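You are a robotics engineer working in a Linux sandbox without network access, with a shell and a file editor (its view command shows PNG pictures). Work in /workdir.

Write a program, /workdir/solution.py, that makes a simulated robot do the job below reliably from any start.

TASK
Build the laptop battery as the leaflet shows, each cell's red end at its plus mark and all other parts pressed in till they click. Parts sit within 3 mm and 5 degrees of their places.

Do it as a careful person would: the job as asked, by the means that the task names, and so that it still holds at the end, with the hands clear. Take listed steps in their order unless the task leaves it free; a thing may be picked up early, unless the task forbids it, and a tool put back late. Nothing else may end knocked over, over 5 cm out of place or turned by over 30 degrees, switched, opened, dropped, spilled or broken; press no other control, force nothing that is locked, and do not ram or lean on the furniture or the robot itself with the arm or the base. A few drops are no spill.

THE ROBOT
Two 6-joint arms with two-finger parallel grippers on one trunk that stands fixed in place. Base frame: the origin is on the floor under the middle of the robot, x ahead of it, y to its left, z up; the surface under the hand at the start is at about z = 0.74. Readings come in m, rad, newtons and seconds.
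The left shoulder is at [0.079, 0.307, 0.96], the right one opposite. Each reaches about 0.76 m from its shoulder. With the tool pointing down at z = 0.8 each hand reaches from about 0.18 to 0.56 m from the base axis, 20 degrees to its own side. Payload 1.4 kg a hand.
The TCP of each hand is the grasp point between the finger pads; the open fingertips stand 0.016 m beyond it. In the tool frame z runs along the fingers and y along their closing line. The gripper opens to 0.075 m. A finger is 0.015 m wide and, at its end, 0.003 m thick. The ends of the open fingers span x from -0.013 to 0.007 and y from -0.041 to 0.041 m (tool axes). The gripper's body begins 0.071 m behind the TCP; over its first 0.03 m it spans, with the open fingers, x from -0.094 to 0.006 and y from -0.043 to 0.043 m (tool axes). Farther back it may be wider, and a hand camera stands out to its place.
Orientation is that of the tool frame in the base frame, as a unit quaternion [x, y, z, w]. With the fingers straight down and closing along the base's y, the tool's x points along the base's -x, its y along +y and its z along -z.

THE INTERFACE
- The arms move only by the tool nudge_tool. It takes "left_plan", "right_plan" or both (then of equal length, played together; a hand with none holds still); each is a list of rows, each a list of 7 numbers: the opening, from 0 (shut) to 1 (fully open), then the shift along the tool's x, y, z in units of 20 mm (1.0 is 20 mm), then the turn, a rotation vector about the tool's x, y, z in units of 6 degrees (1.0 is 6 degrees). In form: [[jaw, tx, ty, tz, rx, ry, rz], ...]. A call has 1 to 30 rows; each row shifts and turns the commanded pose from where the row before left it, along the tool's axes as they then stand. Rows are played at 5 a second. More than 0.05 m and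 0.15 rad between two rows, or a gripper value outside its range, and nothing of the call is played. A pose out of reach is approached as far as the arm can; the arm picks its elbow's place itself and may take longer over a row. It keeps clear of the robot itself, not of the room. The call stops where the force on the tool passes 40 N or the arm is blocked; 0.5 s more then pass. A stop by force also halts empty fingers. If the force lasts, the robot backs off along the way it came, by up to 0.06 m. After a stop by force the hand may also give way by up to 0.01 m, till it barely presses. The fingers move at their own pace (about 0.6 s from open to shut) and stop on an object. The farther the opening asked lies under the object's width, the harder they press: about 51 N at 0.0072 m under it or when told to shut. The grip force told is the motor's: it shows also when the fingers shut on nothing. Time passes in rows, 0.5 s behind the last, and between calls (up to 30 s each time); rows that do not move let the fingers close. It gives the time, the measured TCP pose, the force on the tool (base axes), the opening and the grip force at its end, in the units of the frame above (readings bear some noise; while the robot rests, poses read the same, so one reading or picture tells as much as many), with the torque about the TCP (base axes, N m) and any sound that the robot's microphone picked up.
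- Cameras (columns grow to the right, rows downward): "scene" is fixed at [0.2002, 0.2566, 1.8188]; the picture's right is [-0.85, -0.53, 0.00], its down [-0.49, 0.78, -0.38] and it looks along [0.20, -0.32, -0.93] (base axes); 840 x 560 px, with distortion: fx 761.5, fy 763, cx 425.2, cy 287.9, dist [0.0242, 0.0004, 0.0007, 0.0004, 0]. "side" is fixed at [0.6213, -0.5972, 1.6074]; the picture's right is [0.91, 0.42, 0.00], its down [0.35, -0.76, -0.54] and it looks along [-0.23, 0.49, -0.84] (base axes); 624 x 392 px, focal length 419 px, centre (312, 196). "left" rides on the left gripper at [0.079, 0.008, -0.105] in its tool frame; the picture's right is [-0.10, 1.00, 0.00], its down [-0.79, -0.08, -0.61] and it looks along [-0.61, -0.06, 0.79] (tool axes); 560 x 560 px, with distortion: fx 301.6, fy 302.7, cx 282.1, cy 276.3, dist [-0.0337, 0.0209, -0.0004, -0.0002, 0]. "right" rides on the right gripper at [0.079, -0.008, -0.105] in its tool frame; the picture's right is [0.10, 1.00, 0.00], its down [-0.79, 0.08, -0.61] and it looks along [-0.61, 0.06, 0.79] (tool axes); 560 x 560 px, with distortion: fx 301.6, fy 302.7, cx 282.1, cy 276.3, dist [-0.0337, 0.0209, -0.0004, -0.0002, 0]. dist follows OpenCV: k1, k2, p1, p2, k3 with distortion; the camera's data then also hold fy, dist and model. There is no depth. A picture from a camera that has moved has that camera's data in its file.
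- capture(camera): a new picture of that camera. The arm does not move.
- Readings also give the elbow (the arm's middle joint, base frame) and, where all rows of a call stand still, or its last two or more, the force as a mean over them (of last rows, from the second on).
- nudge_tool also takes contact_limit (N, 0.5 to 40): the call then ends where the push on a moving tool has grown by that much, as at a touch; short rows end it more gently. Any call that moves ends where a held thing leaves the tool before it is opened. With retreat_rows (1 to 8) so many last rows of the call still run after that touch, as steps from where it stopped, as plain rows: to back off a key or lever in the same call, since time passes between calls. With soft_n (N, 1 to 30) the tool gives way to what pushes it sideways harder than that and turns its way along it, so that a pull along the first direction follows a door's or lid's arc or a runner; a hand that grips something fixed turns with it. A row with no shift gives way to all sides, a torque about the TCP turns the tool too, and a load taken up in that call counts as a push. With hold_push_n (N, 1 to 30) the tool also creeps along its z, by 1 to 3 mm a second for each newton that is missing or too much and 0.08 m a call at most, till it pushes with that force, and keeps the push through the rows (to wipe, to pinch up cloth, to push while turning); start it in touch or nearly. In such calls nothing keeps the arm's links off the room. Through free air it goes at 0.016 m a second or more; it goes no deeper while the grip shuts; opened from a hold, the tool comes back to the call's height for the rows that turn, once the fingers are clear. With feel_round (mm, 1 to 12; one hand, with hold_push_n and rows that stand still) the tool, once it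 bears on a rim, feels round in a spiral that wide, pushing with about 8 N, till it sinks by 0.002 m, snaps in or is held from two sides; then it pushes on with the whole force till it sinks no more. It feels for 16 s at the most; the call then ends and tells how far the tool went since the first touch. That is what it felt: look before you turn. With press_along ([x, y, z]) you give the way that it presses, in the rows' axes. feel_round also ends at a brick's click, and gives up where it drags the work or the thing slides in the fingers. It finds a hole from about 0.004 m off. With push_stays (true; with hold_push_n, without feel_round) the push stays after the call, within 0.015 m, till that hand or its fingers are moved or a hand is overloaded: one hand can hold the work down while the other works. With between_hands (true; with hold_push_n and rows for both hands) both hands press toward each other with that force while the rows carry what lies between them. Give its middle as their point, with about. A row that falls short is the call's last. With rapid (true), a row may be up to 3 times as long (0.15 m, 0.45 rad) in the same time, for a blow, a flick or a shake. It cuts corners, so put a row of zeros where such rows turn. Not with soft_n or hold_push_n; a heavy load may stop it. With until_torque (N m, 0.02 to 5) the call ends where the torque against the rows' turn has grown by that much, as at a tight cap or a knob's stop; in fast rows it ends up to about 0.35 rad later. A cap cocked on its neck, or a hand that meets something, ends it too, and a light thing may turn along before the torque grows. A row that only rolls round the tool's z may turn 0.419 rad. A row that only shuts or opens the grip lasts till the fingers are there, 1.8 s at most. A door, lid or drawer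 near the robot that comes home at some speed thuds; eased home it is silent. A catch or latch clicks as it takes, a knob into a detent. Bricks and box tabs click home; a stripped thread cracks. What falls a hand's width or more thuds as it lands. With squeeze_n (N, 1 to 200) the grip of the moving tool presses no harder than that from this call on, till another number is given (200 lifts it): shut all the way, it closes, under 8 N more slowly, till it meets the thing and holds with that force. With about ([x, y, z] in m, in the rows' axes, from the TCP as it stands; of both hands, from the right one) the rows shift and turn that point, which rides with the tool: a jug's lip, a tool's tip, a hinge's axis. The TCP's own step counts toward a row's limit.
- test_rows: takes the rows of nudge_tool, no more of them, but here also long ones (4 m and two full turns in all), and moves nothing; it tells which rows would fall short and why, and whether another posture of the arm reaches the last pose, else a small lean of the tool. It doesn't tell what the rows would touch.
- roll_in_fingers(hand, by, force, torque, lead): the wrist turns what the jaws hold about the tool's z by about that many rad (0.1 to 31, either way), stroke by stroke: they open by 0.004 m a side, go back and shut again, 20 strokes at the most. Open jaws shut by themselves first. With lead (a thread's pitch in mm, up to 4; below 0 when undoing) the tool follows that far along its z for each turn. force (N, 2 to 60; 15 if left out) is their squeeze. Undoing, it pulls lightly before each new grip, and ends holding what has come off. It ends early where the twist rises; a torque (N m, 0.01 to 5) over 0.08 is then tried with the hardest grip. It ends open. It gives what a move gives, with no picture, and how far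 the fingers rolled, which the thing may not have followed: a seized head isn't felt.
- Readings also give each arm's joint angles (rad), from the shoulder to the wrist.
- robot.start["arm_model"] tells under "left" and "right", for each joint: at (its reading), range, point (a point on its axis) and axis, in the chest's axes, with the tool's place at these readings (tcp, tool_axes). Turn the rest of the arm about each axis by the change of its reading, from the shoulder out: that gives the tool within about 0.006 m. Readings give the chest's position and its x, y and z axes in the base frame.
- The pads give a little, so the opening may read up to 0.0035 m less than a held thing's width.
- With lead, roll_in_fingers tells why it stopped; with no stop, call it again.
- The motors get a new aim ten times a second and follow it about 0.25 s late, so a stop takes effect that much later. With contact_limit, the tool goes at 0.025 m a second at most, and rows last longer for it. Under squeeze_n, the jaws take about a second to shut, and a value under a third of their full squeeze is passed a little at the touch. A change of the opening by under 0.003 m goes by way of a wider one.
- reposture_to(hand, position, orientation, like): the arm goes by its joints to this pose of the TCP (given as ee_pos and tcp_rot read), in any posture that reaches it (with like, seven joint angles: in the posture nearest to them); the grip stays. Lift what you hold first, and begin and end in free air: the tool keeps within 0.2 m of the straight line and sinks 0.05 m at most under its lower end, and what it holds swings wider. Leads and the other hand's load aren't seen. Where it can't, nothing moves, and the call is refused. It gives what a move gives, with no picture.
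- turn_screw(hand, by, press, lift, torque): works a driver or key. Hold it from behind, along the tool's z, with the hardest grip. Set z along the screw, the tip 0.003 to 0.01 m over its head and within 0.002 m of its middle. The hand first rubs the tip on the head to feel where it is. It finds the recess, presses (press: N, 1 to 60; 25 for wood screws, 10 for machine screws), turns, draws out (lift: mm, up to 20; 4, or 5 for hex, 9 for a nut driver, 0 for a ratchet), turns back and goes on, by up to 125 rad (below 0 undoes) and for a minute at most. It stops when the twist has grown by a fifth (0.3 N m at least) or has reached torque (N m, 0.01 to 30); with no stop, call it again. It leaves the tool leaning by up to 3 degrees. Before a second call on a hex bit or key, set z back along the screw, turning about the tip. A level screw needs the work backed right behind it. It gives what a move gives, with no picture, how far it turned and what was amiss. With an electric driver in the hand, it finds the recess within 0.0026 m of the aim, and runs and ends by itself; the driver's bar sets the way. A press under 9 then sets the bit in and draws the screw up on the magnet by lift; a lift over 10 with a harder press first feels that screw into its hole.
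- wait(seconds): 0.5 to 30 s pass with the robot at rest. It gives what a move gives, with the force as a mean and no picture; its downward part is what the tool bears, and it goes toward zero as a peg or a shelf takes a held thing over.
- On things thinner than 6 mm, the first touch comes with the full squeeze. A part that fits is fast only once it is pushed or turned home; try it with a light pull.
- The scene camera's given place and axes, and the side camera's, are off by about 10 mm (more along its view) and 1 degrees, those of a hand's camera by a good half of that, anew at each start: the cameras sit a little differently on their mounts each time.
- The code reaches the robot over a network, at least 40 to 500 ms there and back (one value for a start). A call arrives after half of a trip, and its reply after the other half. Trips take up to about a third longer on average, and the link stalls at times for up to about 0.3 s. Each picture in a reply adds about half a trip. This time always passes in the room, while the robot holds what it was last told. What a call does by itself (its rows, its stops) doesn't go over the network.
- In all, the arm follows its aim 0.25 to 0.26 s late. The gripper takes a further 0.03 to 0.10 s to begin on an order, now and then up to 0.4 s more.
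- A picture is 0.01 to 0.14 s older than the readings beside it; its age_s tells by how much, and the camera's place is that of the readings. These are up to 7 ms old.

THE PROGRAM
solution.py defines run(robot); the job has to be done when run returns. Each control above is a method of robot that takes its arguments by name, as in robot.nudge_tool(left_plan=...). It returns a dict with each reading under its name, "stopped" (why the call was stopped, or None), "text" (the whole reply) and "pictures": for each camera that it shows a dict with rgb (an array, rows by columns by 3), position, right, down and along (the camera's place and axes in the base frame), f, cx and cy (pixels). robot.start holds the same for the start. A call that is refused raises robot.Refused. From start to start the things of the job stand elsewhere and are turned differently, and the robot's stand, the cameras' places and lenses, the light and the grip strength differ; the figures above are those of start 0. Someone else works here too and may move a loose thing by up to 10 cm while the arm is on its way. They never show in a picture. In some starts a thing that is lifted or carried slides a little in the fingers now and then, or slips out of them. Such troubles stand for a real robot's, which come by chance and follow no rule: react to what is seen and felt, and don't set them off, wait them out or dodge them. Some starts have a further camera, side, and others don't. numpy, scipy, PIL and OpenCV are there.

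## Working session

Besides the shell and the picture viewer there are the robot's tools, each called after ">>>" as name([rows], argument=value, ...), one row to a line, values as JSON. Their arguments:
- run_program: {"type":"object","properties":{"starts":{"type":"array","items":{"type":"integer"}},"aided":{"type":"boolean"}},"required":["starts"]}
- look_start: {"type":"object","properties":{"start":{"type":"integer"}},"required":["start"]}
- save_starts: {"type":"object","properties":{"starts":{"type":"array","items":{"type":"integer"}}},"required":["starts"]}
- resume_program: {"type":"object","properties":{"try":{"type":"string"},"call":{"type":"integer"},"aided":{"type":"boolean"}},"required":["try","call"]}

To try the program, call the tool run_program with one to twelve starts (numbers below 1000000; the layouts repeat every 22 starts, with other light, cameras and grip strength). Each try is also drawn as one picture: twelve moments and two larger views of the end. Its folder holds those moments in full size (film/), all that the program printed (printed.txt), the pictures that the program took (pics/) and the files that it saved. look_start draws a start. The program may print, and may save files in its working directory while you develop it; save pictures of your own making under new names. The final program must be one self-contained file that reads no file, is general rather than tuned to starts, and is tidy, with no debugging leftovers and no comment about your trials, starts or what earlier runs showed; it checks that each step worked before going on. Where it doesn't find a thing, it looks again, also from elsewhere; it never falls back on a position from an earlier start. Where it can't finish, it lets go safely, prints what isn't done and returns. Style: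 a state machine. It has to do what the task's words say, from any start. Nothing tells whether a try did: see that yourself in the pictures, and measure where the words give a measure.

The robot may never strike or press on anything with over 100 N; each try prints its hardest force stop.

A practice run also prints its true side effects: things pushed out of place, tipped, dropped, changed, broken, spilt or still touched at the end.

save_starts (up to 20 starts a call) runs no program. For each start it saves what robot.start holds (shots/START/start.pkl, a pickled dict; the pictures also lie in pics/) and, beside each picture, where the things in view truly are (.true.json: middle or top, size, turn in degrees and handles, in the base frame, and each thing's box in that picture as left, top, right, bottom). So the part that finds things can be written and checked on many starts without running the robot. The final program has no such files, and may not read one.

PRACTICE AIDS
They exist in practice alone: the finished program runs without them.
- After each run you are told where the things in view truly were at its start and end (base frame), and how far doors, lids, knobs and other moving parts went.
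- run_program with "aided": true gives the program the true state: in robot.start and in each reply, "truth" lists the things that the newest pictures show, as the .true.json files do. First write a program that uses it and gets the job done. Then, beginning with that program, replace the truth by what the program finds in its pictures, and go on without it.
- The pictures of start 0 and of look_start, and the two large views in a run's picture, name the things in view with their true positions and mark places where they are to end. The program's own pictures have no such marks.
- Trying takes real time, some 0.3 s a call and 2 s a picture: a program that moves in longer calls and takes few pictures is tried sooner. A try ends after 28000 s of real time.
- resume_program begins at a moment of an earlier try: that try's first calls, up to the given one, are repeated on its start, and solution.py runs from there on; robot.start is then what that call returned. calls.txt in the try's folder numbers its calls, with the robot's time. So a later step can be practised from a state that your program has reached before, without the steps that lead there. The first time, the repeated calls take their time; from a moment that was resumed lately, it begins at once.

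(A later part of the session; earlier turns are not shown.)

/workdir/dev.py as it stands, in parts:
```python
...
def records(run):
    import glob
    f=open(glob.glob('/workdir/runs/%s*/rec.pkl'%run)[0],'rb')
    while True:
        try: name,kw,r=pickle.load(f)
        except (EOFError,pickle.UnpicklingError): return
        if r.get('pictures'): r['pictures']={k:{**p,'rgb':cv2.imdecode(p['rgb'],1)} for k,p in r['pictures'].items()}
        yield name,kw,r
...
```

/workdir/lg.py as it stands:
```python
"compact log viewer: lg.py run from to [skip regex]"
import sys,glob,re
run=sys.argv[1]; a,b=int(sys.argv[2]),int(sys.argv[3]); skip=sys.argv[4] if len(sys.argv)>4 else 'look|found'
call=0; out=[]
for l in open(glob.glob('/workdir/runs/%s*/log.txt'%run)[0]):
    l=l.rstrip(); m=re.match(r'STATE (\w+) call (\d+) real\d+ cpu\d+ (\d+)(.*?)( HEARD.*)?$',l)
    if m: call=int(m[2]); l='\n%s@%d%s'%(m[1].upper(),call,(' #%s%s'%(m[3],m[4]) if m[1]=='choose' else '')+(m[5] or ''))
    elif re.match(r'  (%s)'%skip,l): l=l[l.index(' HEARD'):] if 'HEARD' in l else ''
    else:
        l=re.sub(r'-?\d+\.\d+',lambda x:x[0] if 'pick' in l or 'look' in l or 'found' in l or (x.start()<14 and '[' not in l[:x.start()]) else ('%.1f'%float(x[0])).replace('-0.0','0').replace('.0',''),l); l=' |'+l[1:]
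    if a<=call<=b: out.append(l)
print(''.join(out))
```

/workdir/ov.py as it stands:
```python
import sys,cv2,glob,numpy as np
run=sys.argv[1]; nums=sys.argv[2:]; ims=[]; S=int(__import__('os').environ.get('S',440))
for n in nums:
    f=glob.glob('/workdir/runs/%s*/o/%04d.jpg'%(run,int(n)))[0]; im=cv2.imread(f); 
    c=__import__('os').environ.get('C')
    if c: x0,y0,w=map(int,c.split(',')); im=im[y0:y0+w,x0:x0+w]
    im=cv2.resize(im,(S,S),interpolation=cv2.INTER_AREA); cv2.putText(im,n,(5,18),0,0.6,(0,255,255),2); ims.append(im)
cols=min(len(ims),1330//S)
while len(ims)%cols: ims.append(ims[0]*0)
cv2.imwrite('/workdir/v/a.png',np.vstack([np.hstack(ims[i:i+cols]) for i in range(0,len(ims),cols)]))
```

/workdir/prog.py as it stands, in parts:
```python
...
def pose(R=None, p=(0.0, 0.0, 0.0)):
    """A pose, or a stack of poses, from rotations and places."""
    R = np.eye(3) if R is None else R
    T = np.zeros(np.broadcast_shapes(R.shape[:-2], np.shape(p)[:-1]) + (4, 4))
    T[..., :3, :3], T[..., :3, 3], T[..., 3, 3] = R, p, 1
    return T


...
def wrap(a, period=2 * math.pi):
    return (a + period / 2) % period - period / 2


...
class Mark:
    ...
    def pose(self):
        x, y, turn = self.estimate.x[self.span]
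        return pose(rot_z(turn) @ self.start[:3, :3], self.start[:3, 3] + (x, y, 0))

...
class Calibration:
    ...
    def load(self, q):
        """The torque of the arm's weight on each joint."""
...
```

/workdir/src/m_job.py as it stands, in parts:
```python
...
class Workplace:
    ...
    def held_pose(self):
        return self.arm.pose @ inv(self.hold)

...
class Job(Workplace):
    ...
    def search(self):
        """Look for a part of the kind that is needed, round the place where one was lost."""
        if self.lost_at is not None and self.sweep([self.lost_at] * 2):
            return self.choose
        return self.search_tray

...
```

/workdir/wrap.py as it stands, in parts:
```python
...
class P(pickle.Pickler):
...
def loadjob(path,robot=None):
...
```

```bash
cd /workdir && export OMP_NUM_THREADS=1; cat > t41.py <<'EOF'
"t41.py runs: lid tries"
exec(open('wrap.py').read())
import re
for pre in sys.argv[1:]:
  for d in sorted(glob.glob('runs/%s*/'%pre)):
    L=open(d+'log.txt').read().split('STATE '); R=None; cnt=0
    for i,a in enumerate(L[:-2]):
        if not re.match(r'insert call \d+ \S+ \S+ 14',a) or 'settled' not in a or cnt>2: continue
        cnt+=1
        if R is None:
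            f=open(d+'rec.pkl','rb'); R=[]
            while True:
                try: R.append(pickle.load(f)[2].get('truth'))
                except Exception: break
        n=int(a.split()[2]); job=loadjob(d+'j/%04d_insert.pkl'%n); P=inv(job.tray.pose)@job.held_pose(); T=inv(job.tray.pose)@job.arm.pose
        def rel(t):
            lid=[u for u in t if 'lid' in u['name']]
            if not lid: return np.full(3,np.nan)
            e=[np.array(lid[0]['centre'])-u['centre']+s.pose[:3,3] for s in job.fitted if s.kind is not CELL for u in t if s.kind.name.split()[-1] in u['name']]
            e=[x for x in e if np.linalg.norm(x[:2]-(0.005,0))<0.009]
            return np.mean(e,0)*1e3 if e else np.full(3,np.nan)
        st=re.search(r'settled \[(.*?)\]',a)[1].split(); c=L[i+2]; ins=[[float(x) for x in m.split()] for m in re.findall(r'inspect \S+ \[(.*?)\]',c)]
        pics=[int(x) for x in re.findall(r'pic(\d+)',c)]
        print(d[5:-1],job.arm.hand[0],'toolx %+.0f'%T[1,0],'pitch %3.0f'%np.degrees(np.arcsin(T[2,0])),'way',(job.way[:2,3]*1e3-(5,0)).round(1),'err',(rel(R[n])-P[:3,3]*1e3).round(1),'settled y %.1f x %.1f'%(-float(st[0]),float(st[1])),'| after',(rel(R[pics[0]])-(5,0,14)).round(1),(rel(R[pics[-1]])-(5,0,14)).round(1),'z %.1f ry %.1f'%(ins[-1][2],ins[-1][4]),L[i+3].split()[0][:5],c.count('pop'))
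EOF
python t41.py 033 035 040 042
```

```text
033_start0 r toolx +1 pitch  17 way [1.2 0. ] err [ 0.5 -0.1  1.2] settled y -0.0 x 0.7 | after [1.8 0.1 5.9] [-0.2  0.1  1.9] z 0.5 ry 0.1 press 0
033_start1 r toolx -1 pitch  -7 way [1.2 0. ] err [ 0.7 -0.9  1.2] settled y 0.1 x -0.8 | after [1.6 0.1 5.9] [0.7 0.1 1.9] z 0.9 ry -0.0 press 0
033_start2 l toolx +1 pitch -24 way [1.2 0. ] err [ 2.  -0.6  0.9] settled y 0.7 x -0.1 | after [3.5 0.8 5.9] [-0.3 -0.2  1.9] z 0.9 ry 0.1 press 0
033_start4 r toolx -1 pitch   0 way [1.2 0. ] err [0.  0.8 0.7] settled y -0.1 x 0.0 | after [ 2.3 -0.9  5.9] [0.3 0.3 1.9] z 1.1 ry -0.2 press 0
033_start5 r toolx +1 pitch  30 way [1.2 0. ] err [-0.3 -0.  -0.6] settled y -0.5 x -0.6 | after [-0.3  0.3  1.9] [-0.5  0.2  1.9] z 1.2 ry -0.0 take_ 0
033_start5 r toolx -1 pitch -12 way [1.2 0. ] err [0.3 0.3 1.5] settled y -0.3 x -0.1 | after [3.6 0.1 5.9] [0.7 0.1 1.9] z 1.3 ry -0.2 press 0
035_start10 l toolx +1 pitch  -0 way [1.2 0. ] err [-0.1 -0.6  0.4] settled y -0.9 x 1.0 | after [ 3.7 -1.9  7.9] [ 0.6 -1.9  5.9] z 4.2 ry 2.2 take_ 0
035_start10 l toolx +1 pitch  -0 way [1.2 0. ] err [ 0.2 -0.4  1. ] settled y -0.5 x 0.5 | after [ 4.5 -0.9  7.9] [ 0.2 -1.9  5.9] z 3.5 ry 2.2 take_ 0
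035_start10 l toolx +1 pitch  -0 way [1.2 0. ] err [ 0.3 -0.5  1.3] settled y 0.4 x 0.4 | after [2.5 0.1 5.9] [-0.1  0.1  1.9] z 1.0 ry 0.0 press 0
035_start12 l toolx -1 pitch  11 way [1.2 0. ] err [-0.1 -0.2  0.5] settled y -0.5 x -0.2 | after [ 1.5 -0.7  5.9] [-0.  -0.9  1.9] z 0.8 ry 0.1 press 0
040_start15 l toolx +1 pitch   0 way [1.2 0.3] err [-0.1  0.1  0.3] settled y 0.4 x -0.5 | after [-0.3  1.8  5.9] [-0.3  1.8  5.9] z 4.0 ry -1.9 take_ 0
040_start15 l toolx +1 pitch  -0 way [1.2 0.3] err [-0.  -0.5  0.8] settled y -0.1 x -0.0 | after [-0.3 -0.2  1.9] [-0.3 -0.2  1.9] z 0.8 ry 0.3 press 0
040_start16 r toolx +1 pitch  30 way [1.2 0.3] err [-0.2  0.5  1. ] settled y -0.6 x -1.5 | after [-0.  -0.2  1.9] [-0.3 -0.2  1.9] z 0.9 ry 0.1 press 0
040_start17 l toolx +1 pitch -24 way [1.2 0.3] err [ 1.2 -0.9  1.3] settled y -0.1 x 0.2 | after [-0.6  0.1  1.9] [-0.3  0.1  1.9] z 0.1 ry 0.2 press 0
040_start18 l toolx +1 pitch -24 way [1.2 0.3] err [-0.3 -0.7  2. ] settled y -0.3 x 0.1 | after [1.6 0.3 5.9] [0.4 0.8 1.9] z -0.2 ry 0.1 press 0
040_start19 l toolx +1 pitch  -5 way [1.2 0.3] err [0.2 0.3 1.3] settled y 0.2 x -0.5 | after [-3.   2.1  7.9] [0.1 3.1 5.9] z 4.7 ry -2.1 take_ 0
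040_start19 l toolx +1 pitch   0 way [1.2 0.3] err [ 0.8 -0.8  1.2] settled y -0.3 x 0.1 | after [0.8 0.1 1.9] [-0.2  0.1  1.9] z 1.2 ry 0.2 press 0
040_start21 l toolx +1 pitch   0 way [1.2 0.3] err [ 0.3 -0.3  0.3] settled y -1.1 x 0.3 | after [ 1.7 -0.2  5.9] [-0.3 -0.2  1.9] z 0.9 ry 0.2 take_ 0
040_start21 l toolx +1 pitch   0 way [1.2 0.3] err [ 0.2 -0.1  0.5] settled y -1.1 x 0.0 | after [ 3.2 -2.2  8.9] [-0.3 -2.2  5.9] z 3.1 ry 2.1 take_ 0
040_start21 l toolx +1 pitch  -0 way [1.2 0.3] err [-0.2  0.1  0.9] settled y 0.3 x 0.0 | after [0.7 0.8 5.9] [ 0.7 -0.2  1.9] z 0.6 ry 0.3 press 0
042_start1 r toolx -1 pitch  -7 way [1.2 0.6] err [ 0.5 -0.5  0.8] settled y 0.2 x -0.5 | after [4.  1.8 7.9] [0.7 1.8 6.1] z 4.3 ry -2.3 take_ 4
042_start1 r toolx -1 pitch  -1 way [1.2 0.6] err [0.5 0.3 0.2] settled y 0.0 x -0.1 | after [4.7 2.8 7.9] [0.6 3.8 5.1] z 4.0 ry -2.5 take_ 3
042_start1 r toolx -1 pitch  -0 way [1.2 0.6] err [ 0.2 -0.3  0.7] settled y 0.2 x -0.3 | after [3.7 1.8 7.9] [-0.3  1.8  5.9] z 4.5 ry -2.2 take_ 0
042_start2 l toolx +1 pitch -24 way [1.2 0.6] err [0.7 0.2 0.9] settled y 0.1 x 0.1 | after [1.6 1.2 5.9] [ 0.5 -0.8  1.9] z 0.7 ry 0.0 take_ 0
042_start2 l toolx +1 pitch   0 way [1.2 0.6] err [ 0.7 -0.4  1. ] settled y -0.1 x 0.3 | after [-0.5  0.3  1.9] [-0.3  0.3  1.9] z 1.1 ry 0.5 press 0
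042_start4 l toolx +1 pitch -30 way [1.2 0.6] err [-0.4 -0.2  0.3] settled y 0.5 x -0.3 | after [1.8 0.3 5.9] [-0.2  0.3  1.9] z 1.1 ry -0.0 press 0
042_start5 r toolx +1 pitch  24 way [1.2 0.6] err [0.4 0.1 0.2] settled y 0.3 x -0.5 | after [1.7 1.1 5.9] [ 0.6 -0.   1.9] z 0.6 ry 0.2 take_ 0
042_start5 r toolx -1 pitch -12 way [1.2 0.6] err [-1.2 -0.5  1.1] settled y 0.2 x -1.4 | after [0.6 1.1 5.9] [-0.3  0.1  1.9] z 1.3 ry -0.1 press 0
042_start6 l toolx +1 pitch -12 way [1.2 0.6] err [-0.1  0.1  0.3] settled y 0.0 x -0.2 | after [-0.1  2.1  5.9] [0.4 2.1 5.9] z 4.0 ry -1.9 take_ 0
042_start6 l toolx +1 pitch   0 way [1.2 0.6] err [-0.1  0.2  1.8] settled y -0.6 x -1.6 | after [-0.1 -0.2  1.9] [ 0.4 -0.2  1.9] z 1.2 ry 0.2 press 0
```

```bash
cd /workdir && export OMP_NUM_THREADS=1; python lg.py 042_start3 455 520 "look|share|tapped" | cut -c1-330 ; python lg.py 042_start3 670 695 "share|tapped" | cut -c1-420;  ls runs/042_start3/o | awk -F. '$1>500 && $1<520 || $1>670 && $1<690' | tr '\n' ' '
```

```text
CHECK@456 | inspect 0.552 [-0.5 -0.6 -2.7 0 0.9 -0.1]
TICK_OFF@457
CHOOSE@457 #9 cell | pick left 0.919 direct [0.418 0.269 0.753] yaw -91 tilt 0 toolyaw -91 open 30.0 w 18.0 along 0
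APPROACH@457 | locate 0.503 [0 -0.5 -2.9 0 0.5 0]
GRIP@459 | locate 0.557 [1.8 -0.2 -3.2 0 -0.1 -0.1] | gripped 0.0167 [-0.1 -0.2 0.2 0.5 0 -0.1]
LIFT@467 | lifted [0.3 -0.5 11.9] [-0.1 -1.4 -2] | hold 0.438 [0.7 0.4 0 0 0 0.2] [98, 99]
CARRY@470 | JOLT Jolt('SABOTAGE')
RECOVER@476
SEARCH@476 | found cell [0.663 0.213 -0.051 1.000] [0.017 0.197 -0.030 1.000] [0.010 0.224 -0.027 1.000]
CHOOSE@480 #9 cell | pick left 0.887 direct [0.376 0.270 0.753] yaw -91 tilt 0 toolyaw -91 open 30.0 w 18.0 along 0
APPROACH@480 | locate 0.535 [-0.1 -0.4 -2.9 0 0.7 -0.2]
GRIP@482 | locate 0.526 [2 -0.3 -3.7 0 -0.5 0] | gripped 0.0167 [-0.4 0.8 1.2 0.2 0 0.1]
LIFT@491 | lifted [-0.1 -0.2 13.1] [-0.7 -0.6 -1.8] | hold 0.595 [1.3 0.3 0 0 0 0.1] [61, 100]
CARRY@494 | hold 0.505 [-0.7 0.2 0 0 0 0.3] [111, 113]
INSERT@498 | hold 0.56 [-0.7 0 0 0 0 0] [120, 109] | settled [1.1 1.1 21.5 -0.2 -0.3 0] F [-1 0.3 -0.3]
RELEASE@504 | opened
CHECK@507 | inspect 0.188 [-0.6 0.7 1.4 0 -0.8 0] | tap 4 [0.2 -0.6 8.9] | tap 7 [-0.3 -1 8] | inspect 0.269 [-0.5 0.7 -0.3 0 0.8 -0.2]
TICK_OFF@516
CHOOSE@516 #10 cell | pick left 13.2 direct [0.312 0.322 0.749] yaw 86 tilt 24 toolyaw 86 open 30.0 w 18.0 along 0
APPROACH@516 | locate 0.483 [5.4 -1.3 -1.2 0 2.5 0.5]
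GRIP@518 | locate 0.313 [-0.5 0.1 0.7 0 4.5 0.3] | gripped 0.0167 [-0.2 -1.2 -0.5 -0.1 0.1 0.1]

RELEASE@671 | opened
CHECK@674 | look [-0.055 -0.493 -0.207] pic675 ([0.416, 0.121, 0.758], -90.0, 9) | inspect 0.354 [-1.3 -0.3 -1.2 0 1.5 -0.3]
TICK_OFF@675
CHOOSE@675 #13 cell | pick left 38.9 STAGED [0.213 -0.051 0.749] yaw -76 tilt 6 toolyaw 14 open 75.0 w 65.0 along 0
APPROACH@675 | look [0.205 -0.474 -0.149] pic677 ([0.228, -0.05, 0.749], -74.0, 40) | locate 0.162 [-1.9 1 3.4 0 -0.2 1.4]
SEARCH@677 | look [0.268 -0.457 -0.175] pic681 ([0.228, -0.05, 0.749], -74.0, 40) | look [0.144 -0.401 -0.193] pic683 ([0.228, -0.05, 0.749], -74.0, 40) | found cell [0.501 0.214 -0.051 1.000] [0.006 0.220 -0.023 1.000] [0.004 0.216 -0.071 1.000]
CHOOSE@683 #13 cell | pick left 38.9 STAGED [0.214 -0.051 0.749] yaw -74 tilt 6 toolyaw 16 open 75.0 w 65.0 along -0
APPROACH@683 | look [0.258 -0.356 -0.177] pic685 ([0.228, -0.05, 0.749], -74.0, 40) | locate 0.211 [-2.5 0 2.6 0 -0.1 -0.7]
SEARCH@685 | look [0.007 -0.366 -0.220] pic687 ([0.228, -0.05, 0.749], -74.0, 40) | look [0.081 -0.363 -0.231] pic689 ([0.228, -0.05, 0.749], -74.0, 40) | found cell [0.472 0.214 -0.051 1.000] [0.011 0.204 -0.030 1.000] [0.005 0.219 -0.023 1.000]
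CHOOSE@689 #13 cell | pick left 38.9 STAGED [0.214 -0.051 0.749] yaw -74 tilt 6 toolyaw 16 open 75.0 w 65.0 along -0
APPROACH@689 | look [0.171 -0.318 -0.219] pic692 ([0.228, -0.05, 0.749], -74.0, 40) | locate 0.215 [-2.2 0.4 2.9 0 -0.2 -0.4]
SEARCH@692 | look [0.218 -0.323 -0.231] pic696 ([0.228, -0.05, 0.749], -74.0, 40) | look [0.098 -0.346 -0.250] pic698 ([0.228, -0.05, 0.749], -74.0, 40) | found cell [0.525 0.214 -0.051 1.000] [0.011 0.205 -0.029 1.000] [0.007 0.218 -0.026 1.000]
0508.jpg 0516.jpg 0518.jpg 0675.jpg 0677.jpg 0685.jpg 
```

```bash
cd /workdir && export OMP_NUM_THREADS=1; S=450 python ov.py 042_start3 508 516 677 685
```

```text
(no output)
```

View /workdir/v/a.png

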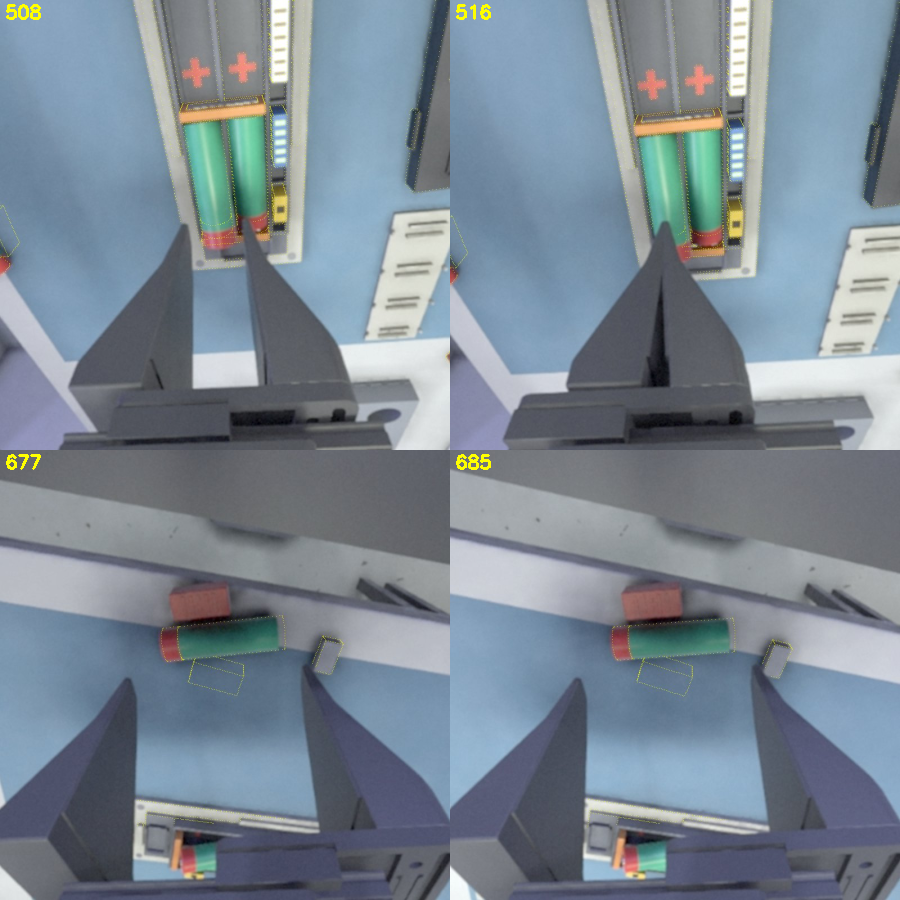

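```bash
cd /workdir && export OMP_NUM_THREADS=1; python lg.py 042_start6 490 860 "look|share|tapped" | grep -v "^APPROACH.*locate 0.[4-9]\|^GRIP.*gripped 0.016\|^LIFT\|^RELEASE\|^CARRY\|^INSERT" | cut -c1-260 ; python - <<'EOF'
exec(open('/workdir/wrap.py').read())
last=None
for n,(name,kw,r) in enumerate(records('042_start6')):
    if n>460 and n<860 and r.get('truth'):
        c=sorted(tuple(t['centre']) for t in r['truth'] if 'cell' in t['name'])
        if n in(497,499,501,503,505,507,616,618,663,665,690,692,766,838,840): print(n,c)
EOF
```

```text
RECOVER@495
SEARCH@495 | found cell [0.013 0.446 0.138 1.000] | found cell
SEARCH_TRAY@499 | stray 0.222 [10.5 -60.1 9.7 1.8 -1.8 90.5]
SEARCH_TABLE@507 | found cell | found cell | found cell | found cell | found cell | found cell | found cell | found cell | found cell | found cell | found cell | found cell | found cell | found cell | found cell [0.029 0.439 0.043 1.000] [0.004 0.368 -0.404 1.
CHOOSE@547 #9 cell | pick left 3.88 direct [0.459 0.242 0.753] yaw -91 tilt 6 toolyaw -91 open 30.0 w 18.0 along -0
CHECK@571 | inspect 0.572 [-0.9 0.4 -1.1 0 0.9 0]
TICK_OFF@572
CHOOSE@572 #10 cell | pick left 2.56e-07 direct [0.502 0.241 0.753] yaw -91 tilt 0 toolyaw -91 open 30.0 w 18.0 along 0
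CHECK@596 | inspect 0.58 [-1.4 0.3 -1.3 0 1.1 0.6]
TICK_OFF@597
CHOOSE@597 #11 cell | pick left 3.62e-07 direct [0.376 0.243 0.753] yaw -91 tilt 0 toolyaw -91 open 30.0 w 18.0 along 0
RECOVER@614
SEARCH@614 | found cell [0.581 0.385 0.177 1.000] [0.017 0.395 0.170 1.000] [0.017 0.406 0.202 1.000]
CHOOSE@618 #11 cell | pick left 2.21 direct [0.385 0.177 0.749] yaw -90 tilt 0 toolyaw -90 open 30.0 w 18.0 along 0
GRIP@620 | locate 0.306 [0.4 -0.2 4.3 0 -1.7 -1] | gripped 0.017 [-1.2 1.1 -1.7 -0.3 -0.3 0.1]
CHECK@643 | inspect 0.54 [-1.4 0.4 -1.4 0 1.5 0.2]
TICK_OFF@644
CHOOSE@644 #12 cell | pick left 0.731 direct [0.233 0.218 0.749] yaw -144 tilt 0 toolyaw 36 open 30.0 w 18.0 along -0
RECOVER@661
SEARCH@661 | found cell [0.646 0.283 0.198 1.000] [0.011 0.259 0.205 1.000] [0.011 0.294 0.219 1.000]
CHOOSE@665 #12 cell | pick left 0.511 direct [0.283 0.198 0.749] yaw -157 tilt 0 toolyaw 23 open 30.0 w 18.0 along -0
CHECK@687 | inspect 0.435 [-2.7 -0.5 -1.5 0 0.2 0.1]
TICK_OFF@688
CHOOSE@688 #13 cell | pick
SEARCH@688
SEARCH_TRAY@688 | stray 0.271 [10 74.9 14.4 10.1 10.2 -88.9]
CHOOSE@698 #13 cell | pick left 20.3 direct [0.403 0.095 0.764] yaw -91 tilt 13 toolyaw -91 open 30.0 w 18.0 along -11
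APPROACH@698 | locate 0.281 [-0.3 0.6 -0.3 0.2 -2.7 -1.1]
GRIP@700 | locate 0.253 [1.6 -0.4 -0.3 0 -3.5 0.2] | gripped 0 [1.4 1.1 -2 -0.4 0.4 0.2]
LET_LIE@708
SEARCH@710 | found cell | found cell
SEARCH_TRAY@715 | stray 0.197 [-11 -56.5 13.2 2.7 -2.6 90.5]
SEARCH_TABLE@726 | found cell | found cell | found cell | found cell | found cell | found cell | found cell | found cell | found cell [0.001 0.312 0.344 1.000] | found cell | found cell [0.002 0.312 0.344 1.000] | found cell | found cell [0.002 0.312 0.344 1.0
CHOOSE@764 #13 cell | pick
SEARCH@764
SEARCH_TRAY@764 | stray 0.268 [10.7 -61.7 8.9 -2.1 2.2 89.4]
CHOOSE@777 #13 cell | pick left 99.5 direct [0.401 -0.042 0.758] yaw 88 tilt 6 toolyaw -92 open 24.0 w 18.0 along -10
GRIP@781 | locate 0.37 [-2.2 0.1 1 0 0.2 -0.2] | JOLT Jolt('the fingers do not get round the part')
RECOVER@787
CHOOSE@788 #13 cell | pick left 127 direct [0.401 -0.036 0.758] yaw 89 tilt 19 toolyaw -91 open 24.0 w 18.0 along -21
GRIP@792 | locate 0.532 [-0.5 0.5 0.3 0 1.4 0.5] | gripped 0.0152 [-1 0.5 -3 -0.2 0.1 -0.2]
SET_DOWN@804 | hold 0.273 [-0.8 0.4 0 0 0 -0.1] [17, 18] | lowered [0.4 -0.4 2.3 -0.1 0 -0.1] F [-0.5 0.4 6] | opened
CHOOSE@813 #13 cell | pick left 1.85 direct [0.290 0.023 0.749] yaw -121 tilt 0 toolyaw 59 open 30.0 w 18.0 along -0
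APPROACH@813 | locate 0.158 [-4.3 1.9 -0.4 0 -2.3 -1.1]
SEARCH@816 | found cell [0.762 0.298 0.033 1.000] [0.024 0.328 0.045 1.000] [0.007 0.298 0.048 1.000]
CHOOSE@820 #13 cell | pick left 2.21 direct [0.298 0.033 0.749] yaw 58 tilt 0 toolyaw -122 open 30.0 w 18.0 along -0
RECOVER@836
SEARCH@836 | found cell | found cell
SEARCH_TRAY@840 | stray 0.547 [-11.1 72.2 7.9 -0.9 -0.9 -90.1]
CHECK@857 | inspect 0.529 [-0.9 -0.3 -1.1 0 -2.2 -0.3]
TICK_OFF@858
CHOOSE@858 #14 lid | pick left 13.9 direct [0.552 0.074 0.747] yaw -72 tilt 19 toolyaw -72 open 67.6 w 55.6 along -0
497 [(0.241, 0.244, 0.749), (0.384, 0.275, 0.753), (0.416, -0.02, 0.758), (0.468, 0.275, 0.753), (0.51, 0.275, 0.753), (0.569, 0.03, 0.749)]
499 [(0.241, 0.244, 0.749), (0.384, 0.275, 0.753), (0.416, -0.02, 0.758), (0.468, 0.275, 0.753), (0.51, 0.275, 0.753), (0.569, 0.03, 0.749)]
501 [(0.241, 0.244, 0.749), (0.384, 0.275, 0.753), (0.416, -0.02, 0.758), (0.468, 0.275, 0.753), (0.51, 0.275, 0.753), (0.569, 0.03, 0.749)]
503 [(0.241, 0.244, 0.749), (0.384, 0.275, 0.753), (0.416, -0.02, 0.758), (0.468, 0.275, 0.753), (0.51, 0.275, 0.753), (0.569, 0.03, 0.749)]
505 [(0.241, 0.244, 0.749), (0.384, 0.275, 0.753), (0.416, -0.02, 0.758), (0.468, 0.275, 0.753), (0.51, 0.275, 0.753), (0.569, 0.03, 0.749)]
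507 [(0.241, 0.244, 0.749), (0.384, 0.275, 0.753), (0.416, -0.02, 0.758), (0.468, 0.275, 0.753), (0.51, 0.275, 0.753), (0.569, 0.03, 0.749)]
616 [(0.241, 0.244, 0.749), (0.395, -0.021, 0.758), (0.396, 0.204, 0.757), (0.416, -0.02, 0.758), (0.417, 0.051, 0.758), (0.569, 0.03, 0.749)]
618 [(0.241, 0.244, 0.749), (0.395, -0.021, 0.758), (0.396, 0.204, 0.757), (0.416, -0.02, 0.758), (0.417, 0.051, 0.758), (0.569, 0.03, 0.749)]
663 [(0.292, 0.225, 0.749), (0.395, -0.021, 0.758), (0.395, 0.051, 0.758), (0.416, -0.02, 0.758), (0.417, 0.051, 0.758), (0.569, 0.03, 0.749)]
665 [(0.292, 0.225, 0.749), (0.395, -0.021, 0.758), (0.395, 0.051, 0.758), (0.416, -0.02, 0.758), (0.417, 0.051, 0.758), (0.569, 0.03, 0.749)]
690 [(0.395, -0.021, 0.758), (0.395, 0.051, 0.758), (0.416, -0.02, 0.758), (0.416, 0.122, 0.758), (0.417, 0.051, 0.758), (0.569, 0.03, 0.749)]
692 [(0.395, -0.021, 0.758), (0.395, 0.051, 0.758), (0.416, -0.02, 0.758), (0.416, 0.122, 0.758), (0.417, 0.051, 0.758), (0.569, 0.03, 0.749)]
766 [(0.394, -0.021, 0.758), (0.395, 0.051, 0.758), (0.416, -0.02, 0.758), (0.416, 0.123, 0.758), (0.417, 0.051, 0.758), (0.569, 0.03, 0.749)]
838 [(0.393, -0.022, 0.758), (0.394, 0.051, 0.758), (0.394, 0.121, 0.758), (0.416, 0.051, 0.758), (0.416, 0.122, 0.758), (0.569, 0.03, 0.749)]
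840 [(0.393, -0.022, 0.758), (0.394, 0.051, 0.758), (0.394, 0.121, 0.758), (0.416, 0.051, 0.758), (0.416, 0.122, 0.758), (0.569, 0.03, 0.749)]
```

```bash
cd /workdir; ls; wc -l src/*.py; cat opts.txt
```

```text
__pycache__
a.txt
b.txt
build.py
cal0.pkl
cams0.pkl
cols.pkl
dev.py
e1.py
e2.py
e3.py
e4.py
e5.py
ed.py
ev.py
exp1.py
exp2.py
final.py
geo.py
lg.py
opts.txt
ov.py
parts0.pkl
parts1.pkl
peek.py
pics
pics.py
plot.py
poses0.pkl
prog.py
runs
sh.py
shots
sol_wrap.py
solution.py
src
src_c10
start0
strip.py
t1.py
t10.py
t11.py
t12.py
t13.py
t14.py
t16.py
t17.py
t18.py
t19.py
t2.py
t20.py
t21.py
t22.py
t23.py
t24.py
t25.py
t26.py
t27.py
t28.py
t29.py
t3.py
t30.py
t31.py
t32.py
t33.py
t34.py
t35.py
t36.py
t37.py
t38.py
t39.py
t4.py
t40.py
t41.py
t5.py
t6.py
t7.py
t8.py
t9.py
tr.py
traypar.pkl
trays.pkl
v
wrap.py
x1.py
x2.py
   200 src/a_base.py
    70 src/b_cam.py
   204 src/c_track.py
    82 src/d_grip.py
   102 src/e_parts.py
   265 src/f_see.py
    76 src/f_table.py
   150 src/g_cal.py
   256 src/h_arm.py
   194 src/k_plan.py
   690 src/m_job.py
  2289 total
dict(truth=1,views=1,time=4200,drop=[9,12],over=2)
```

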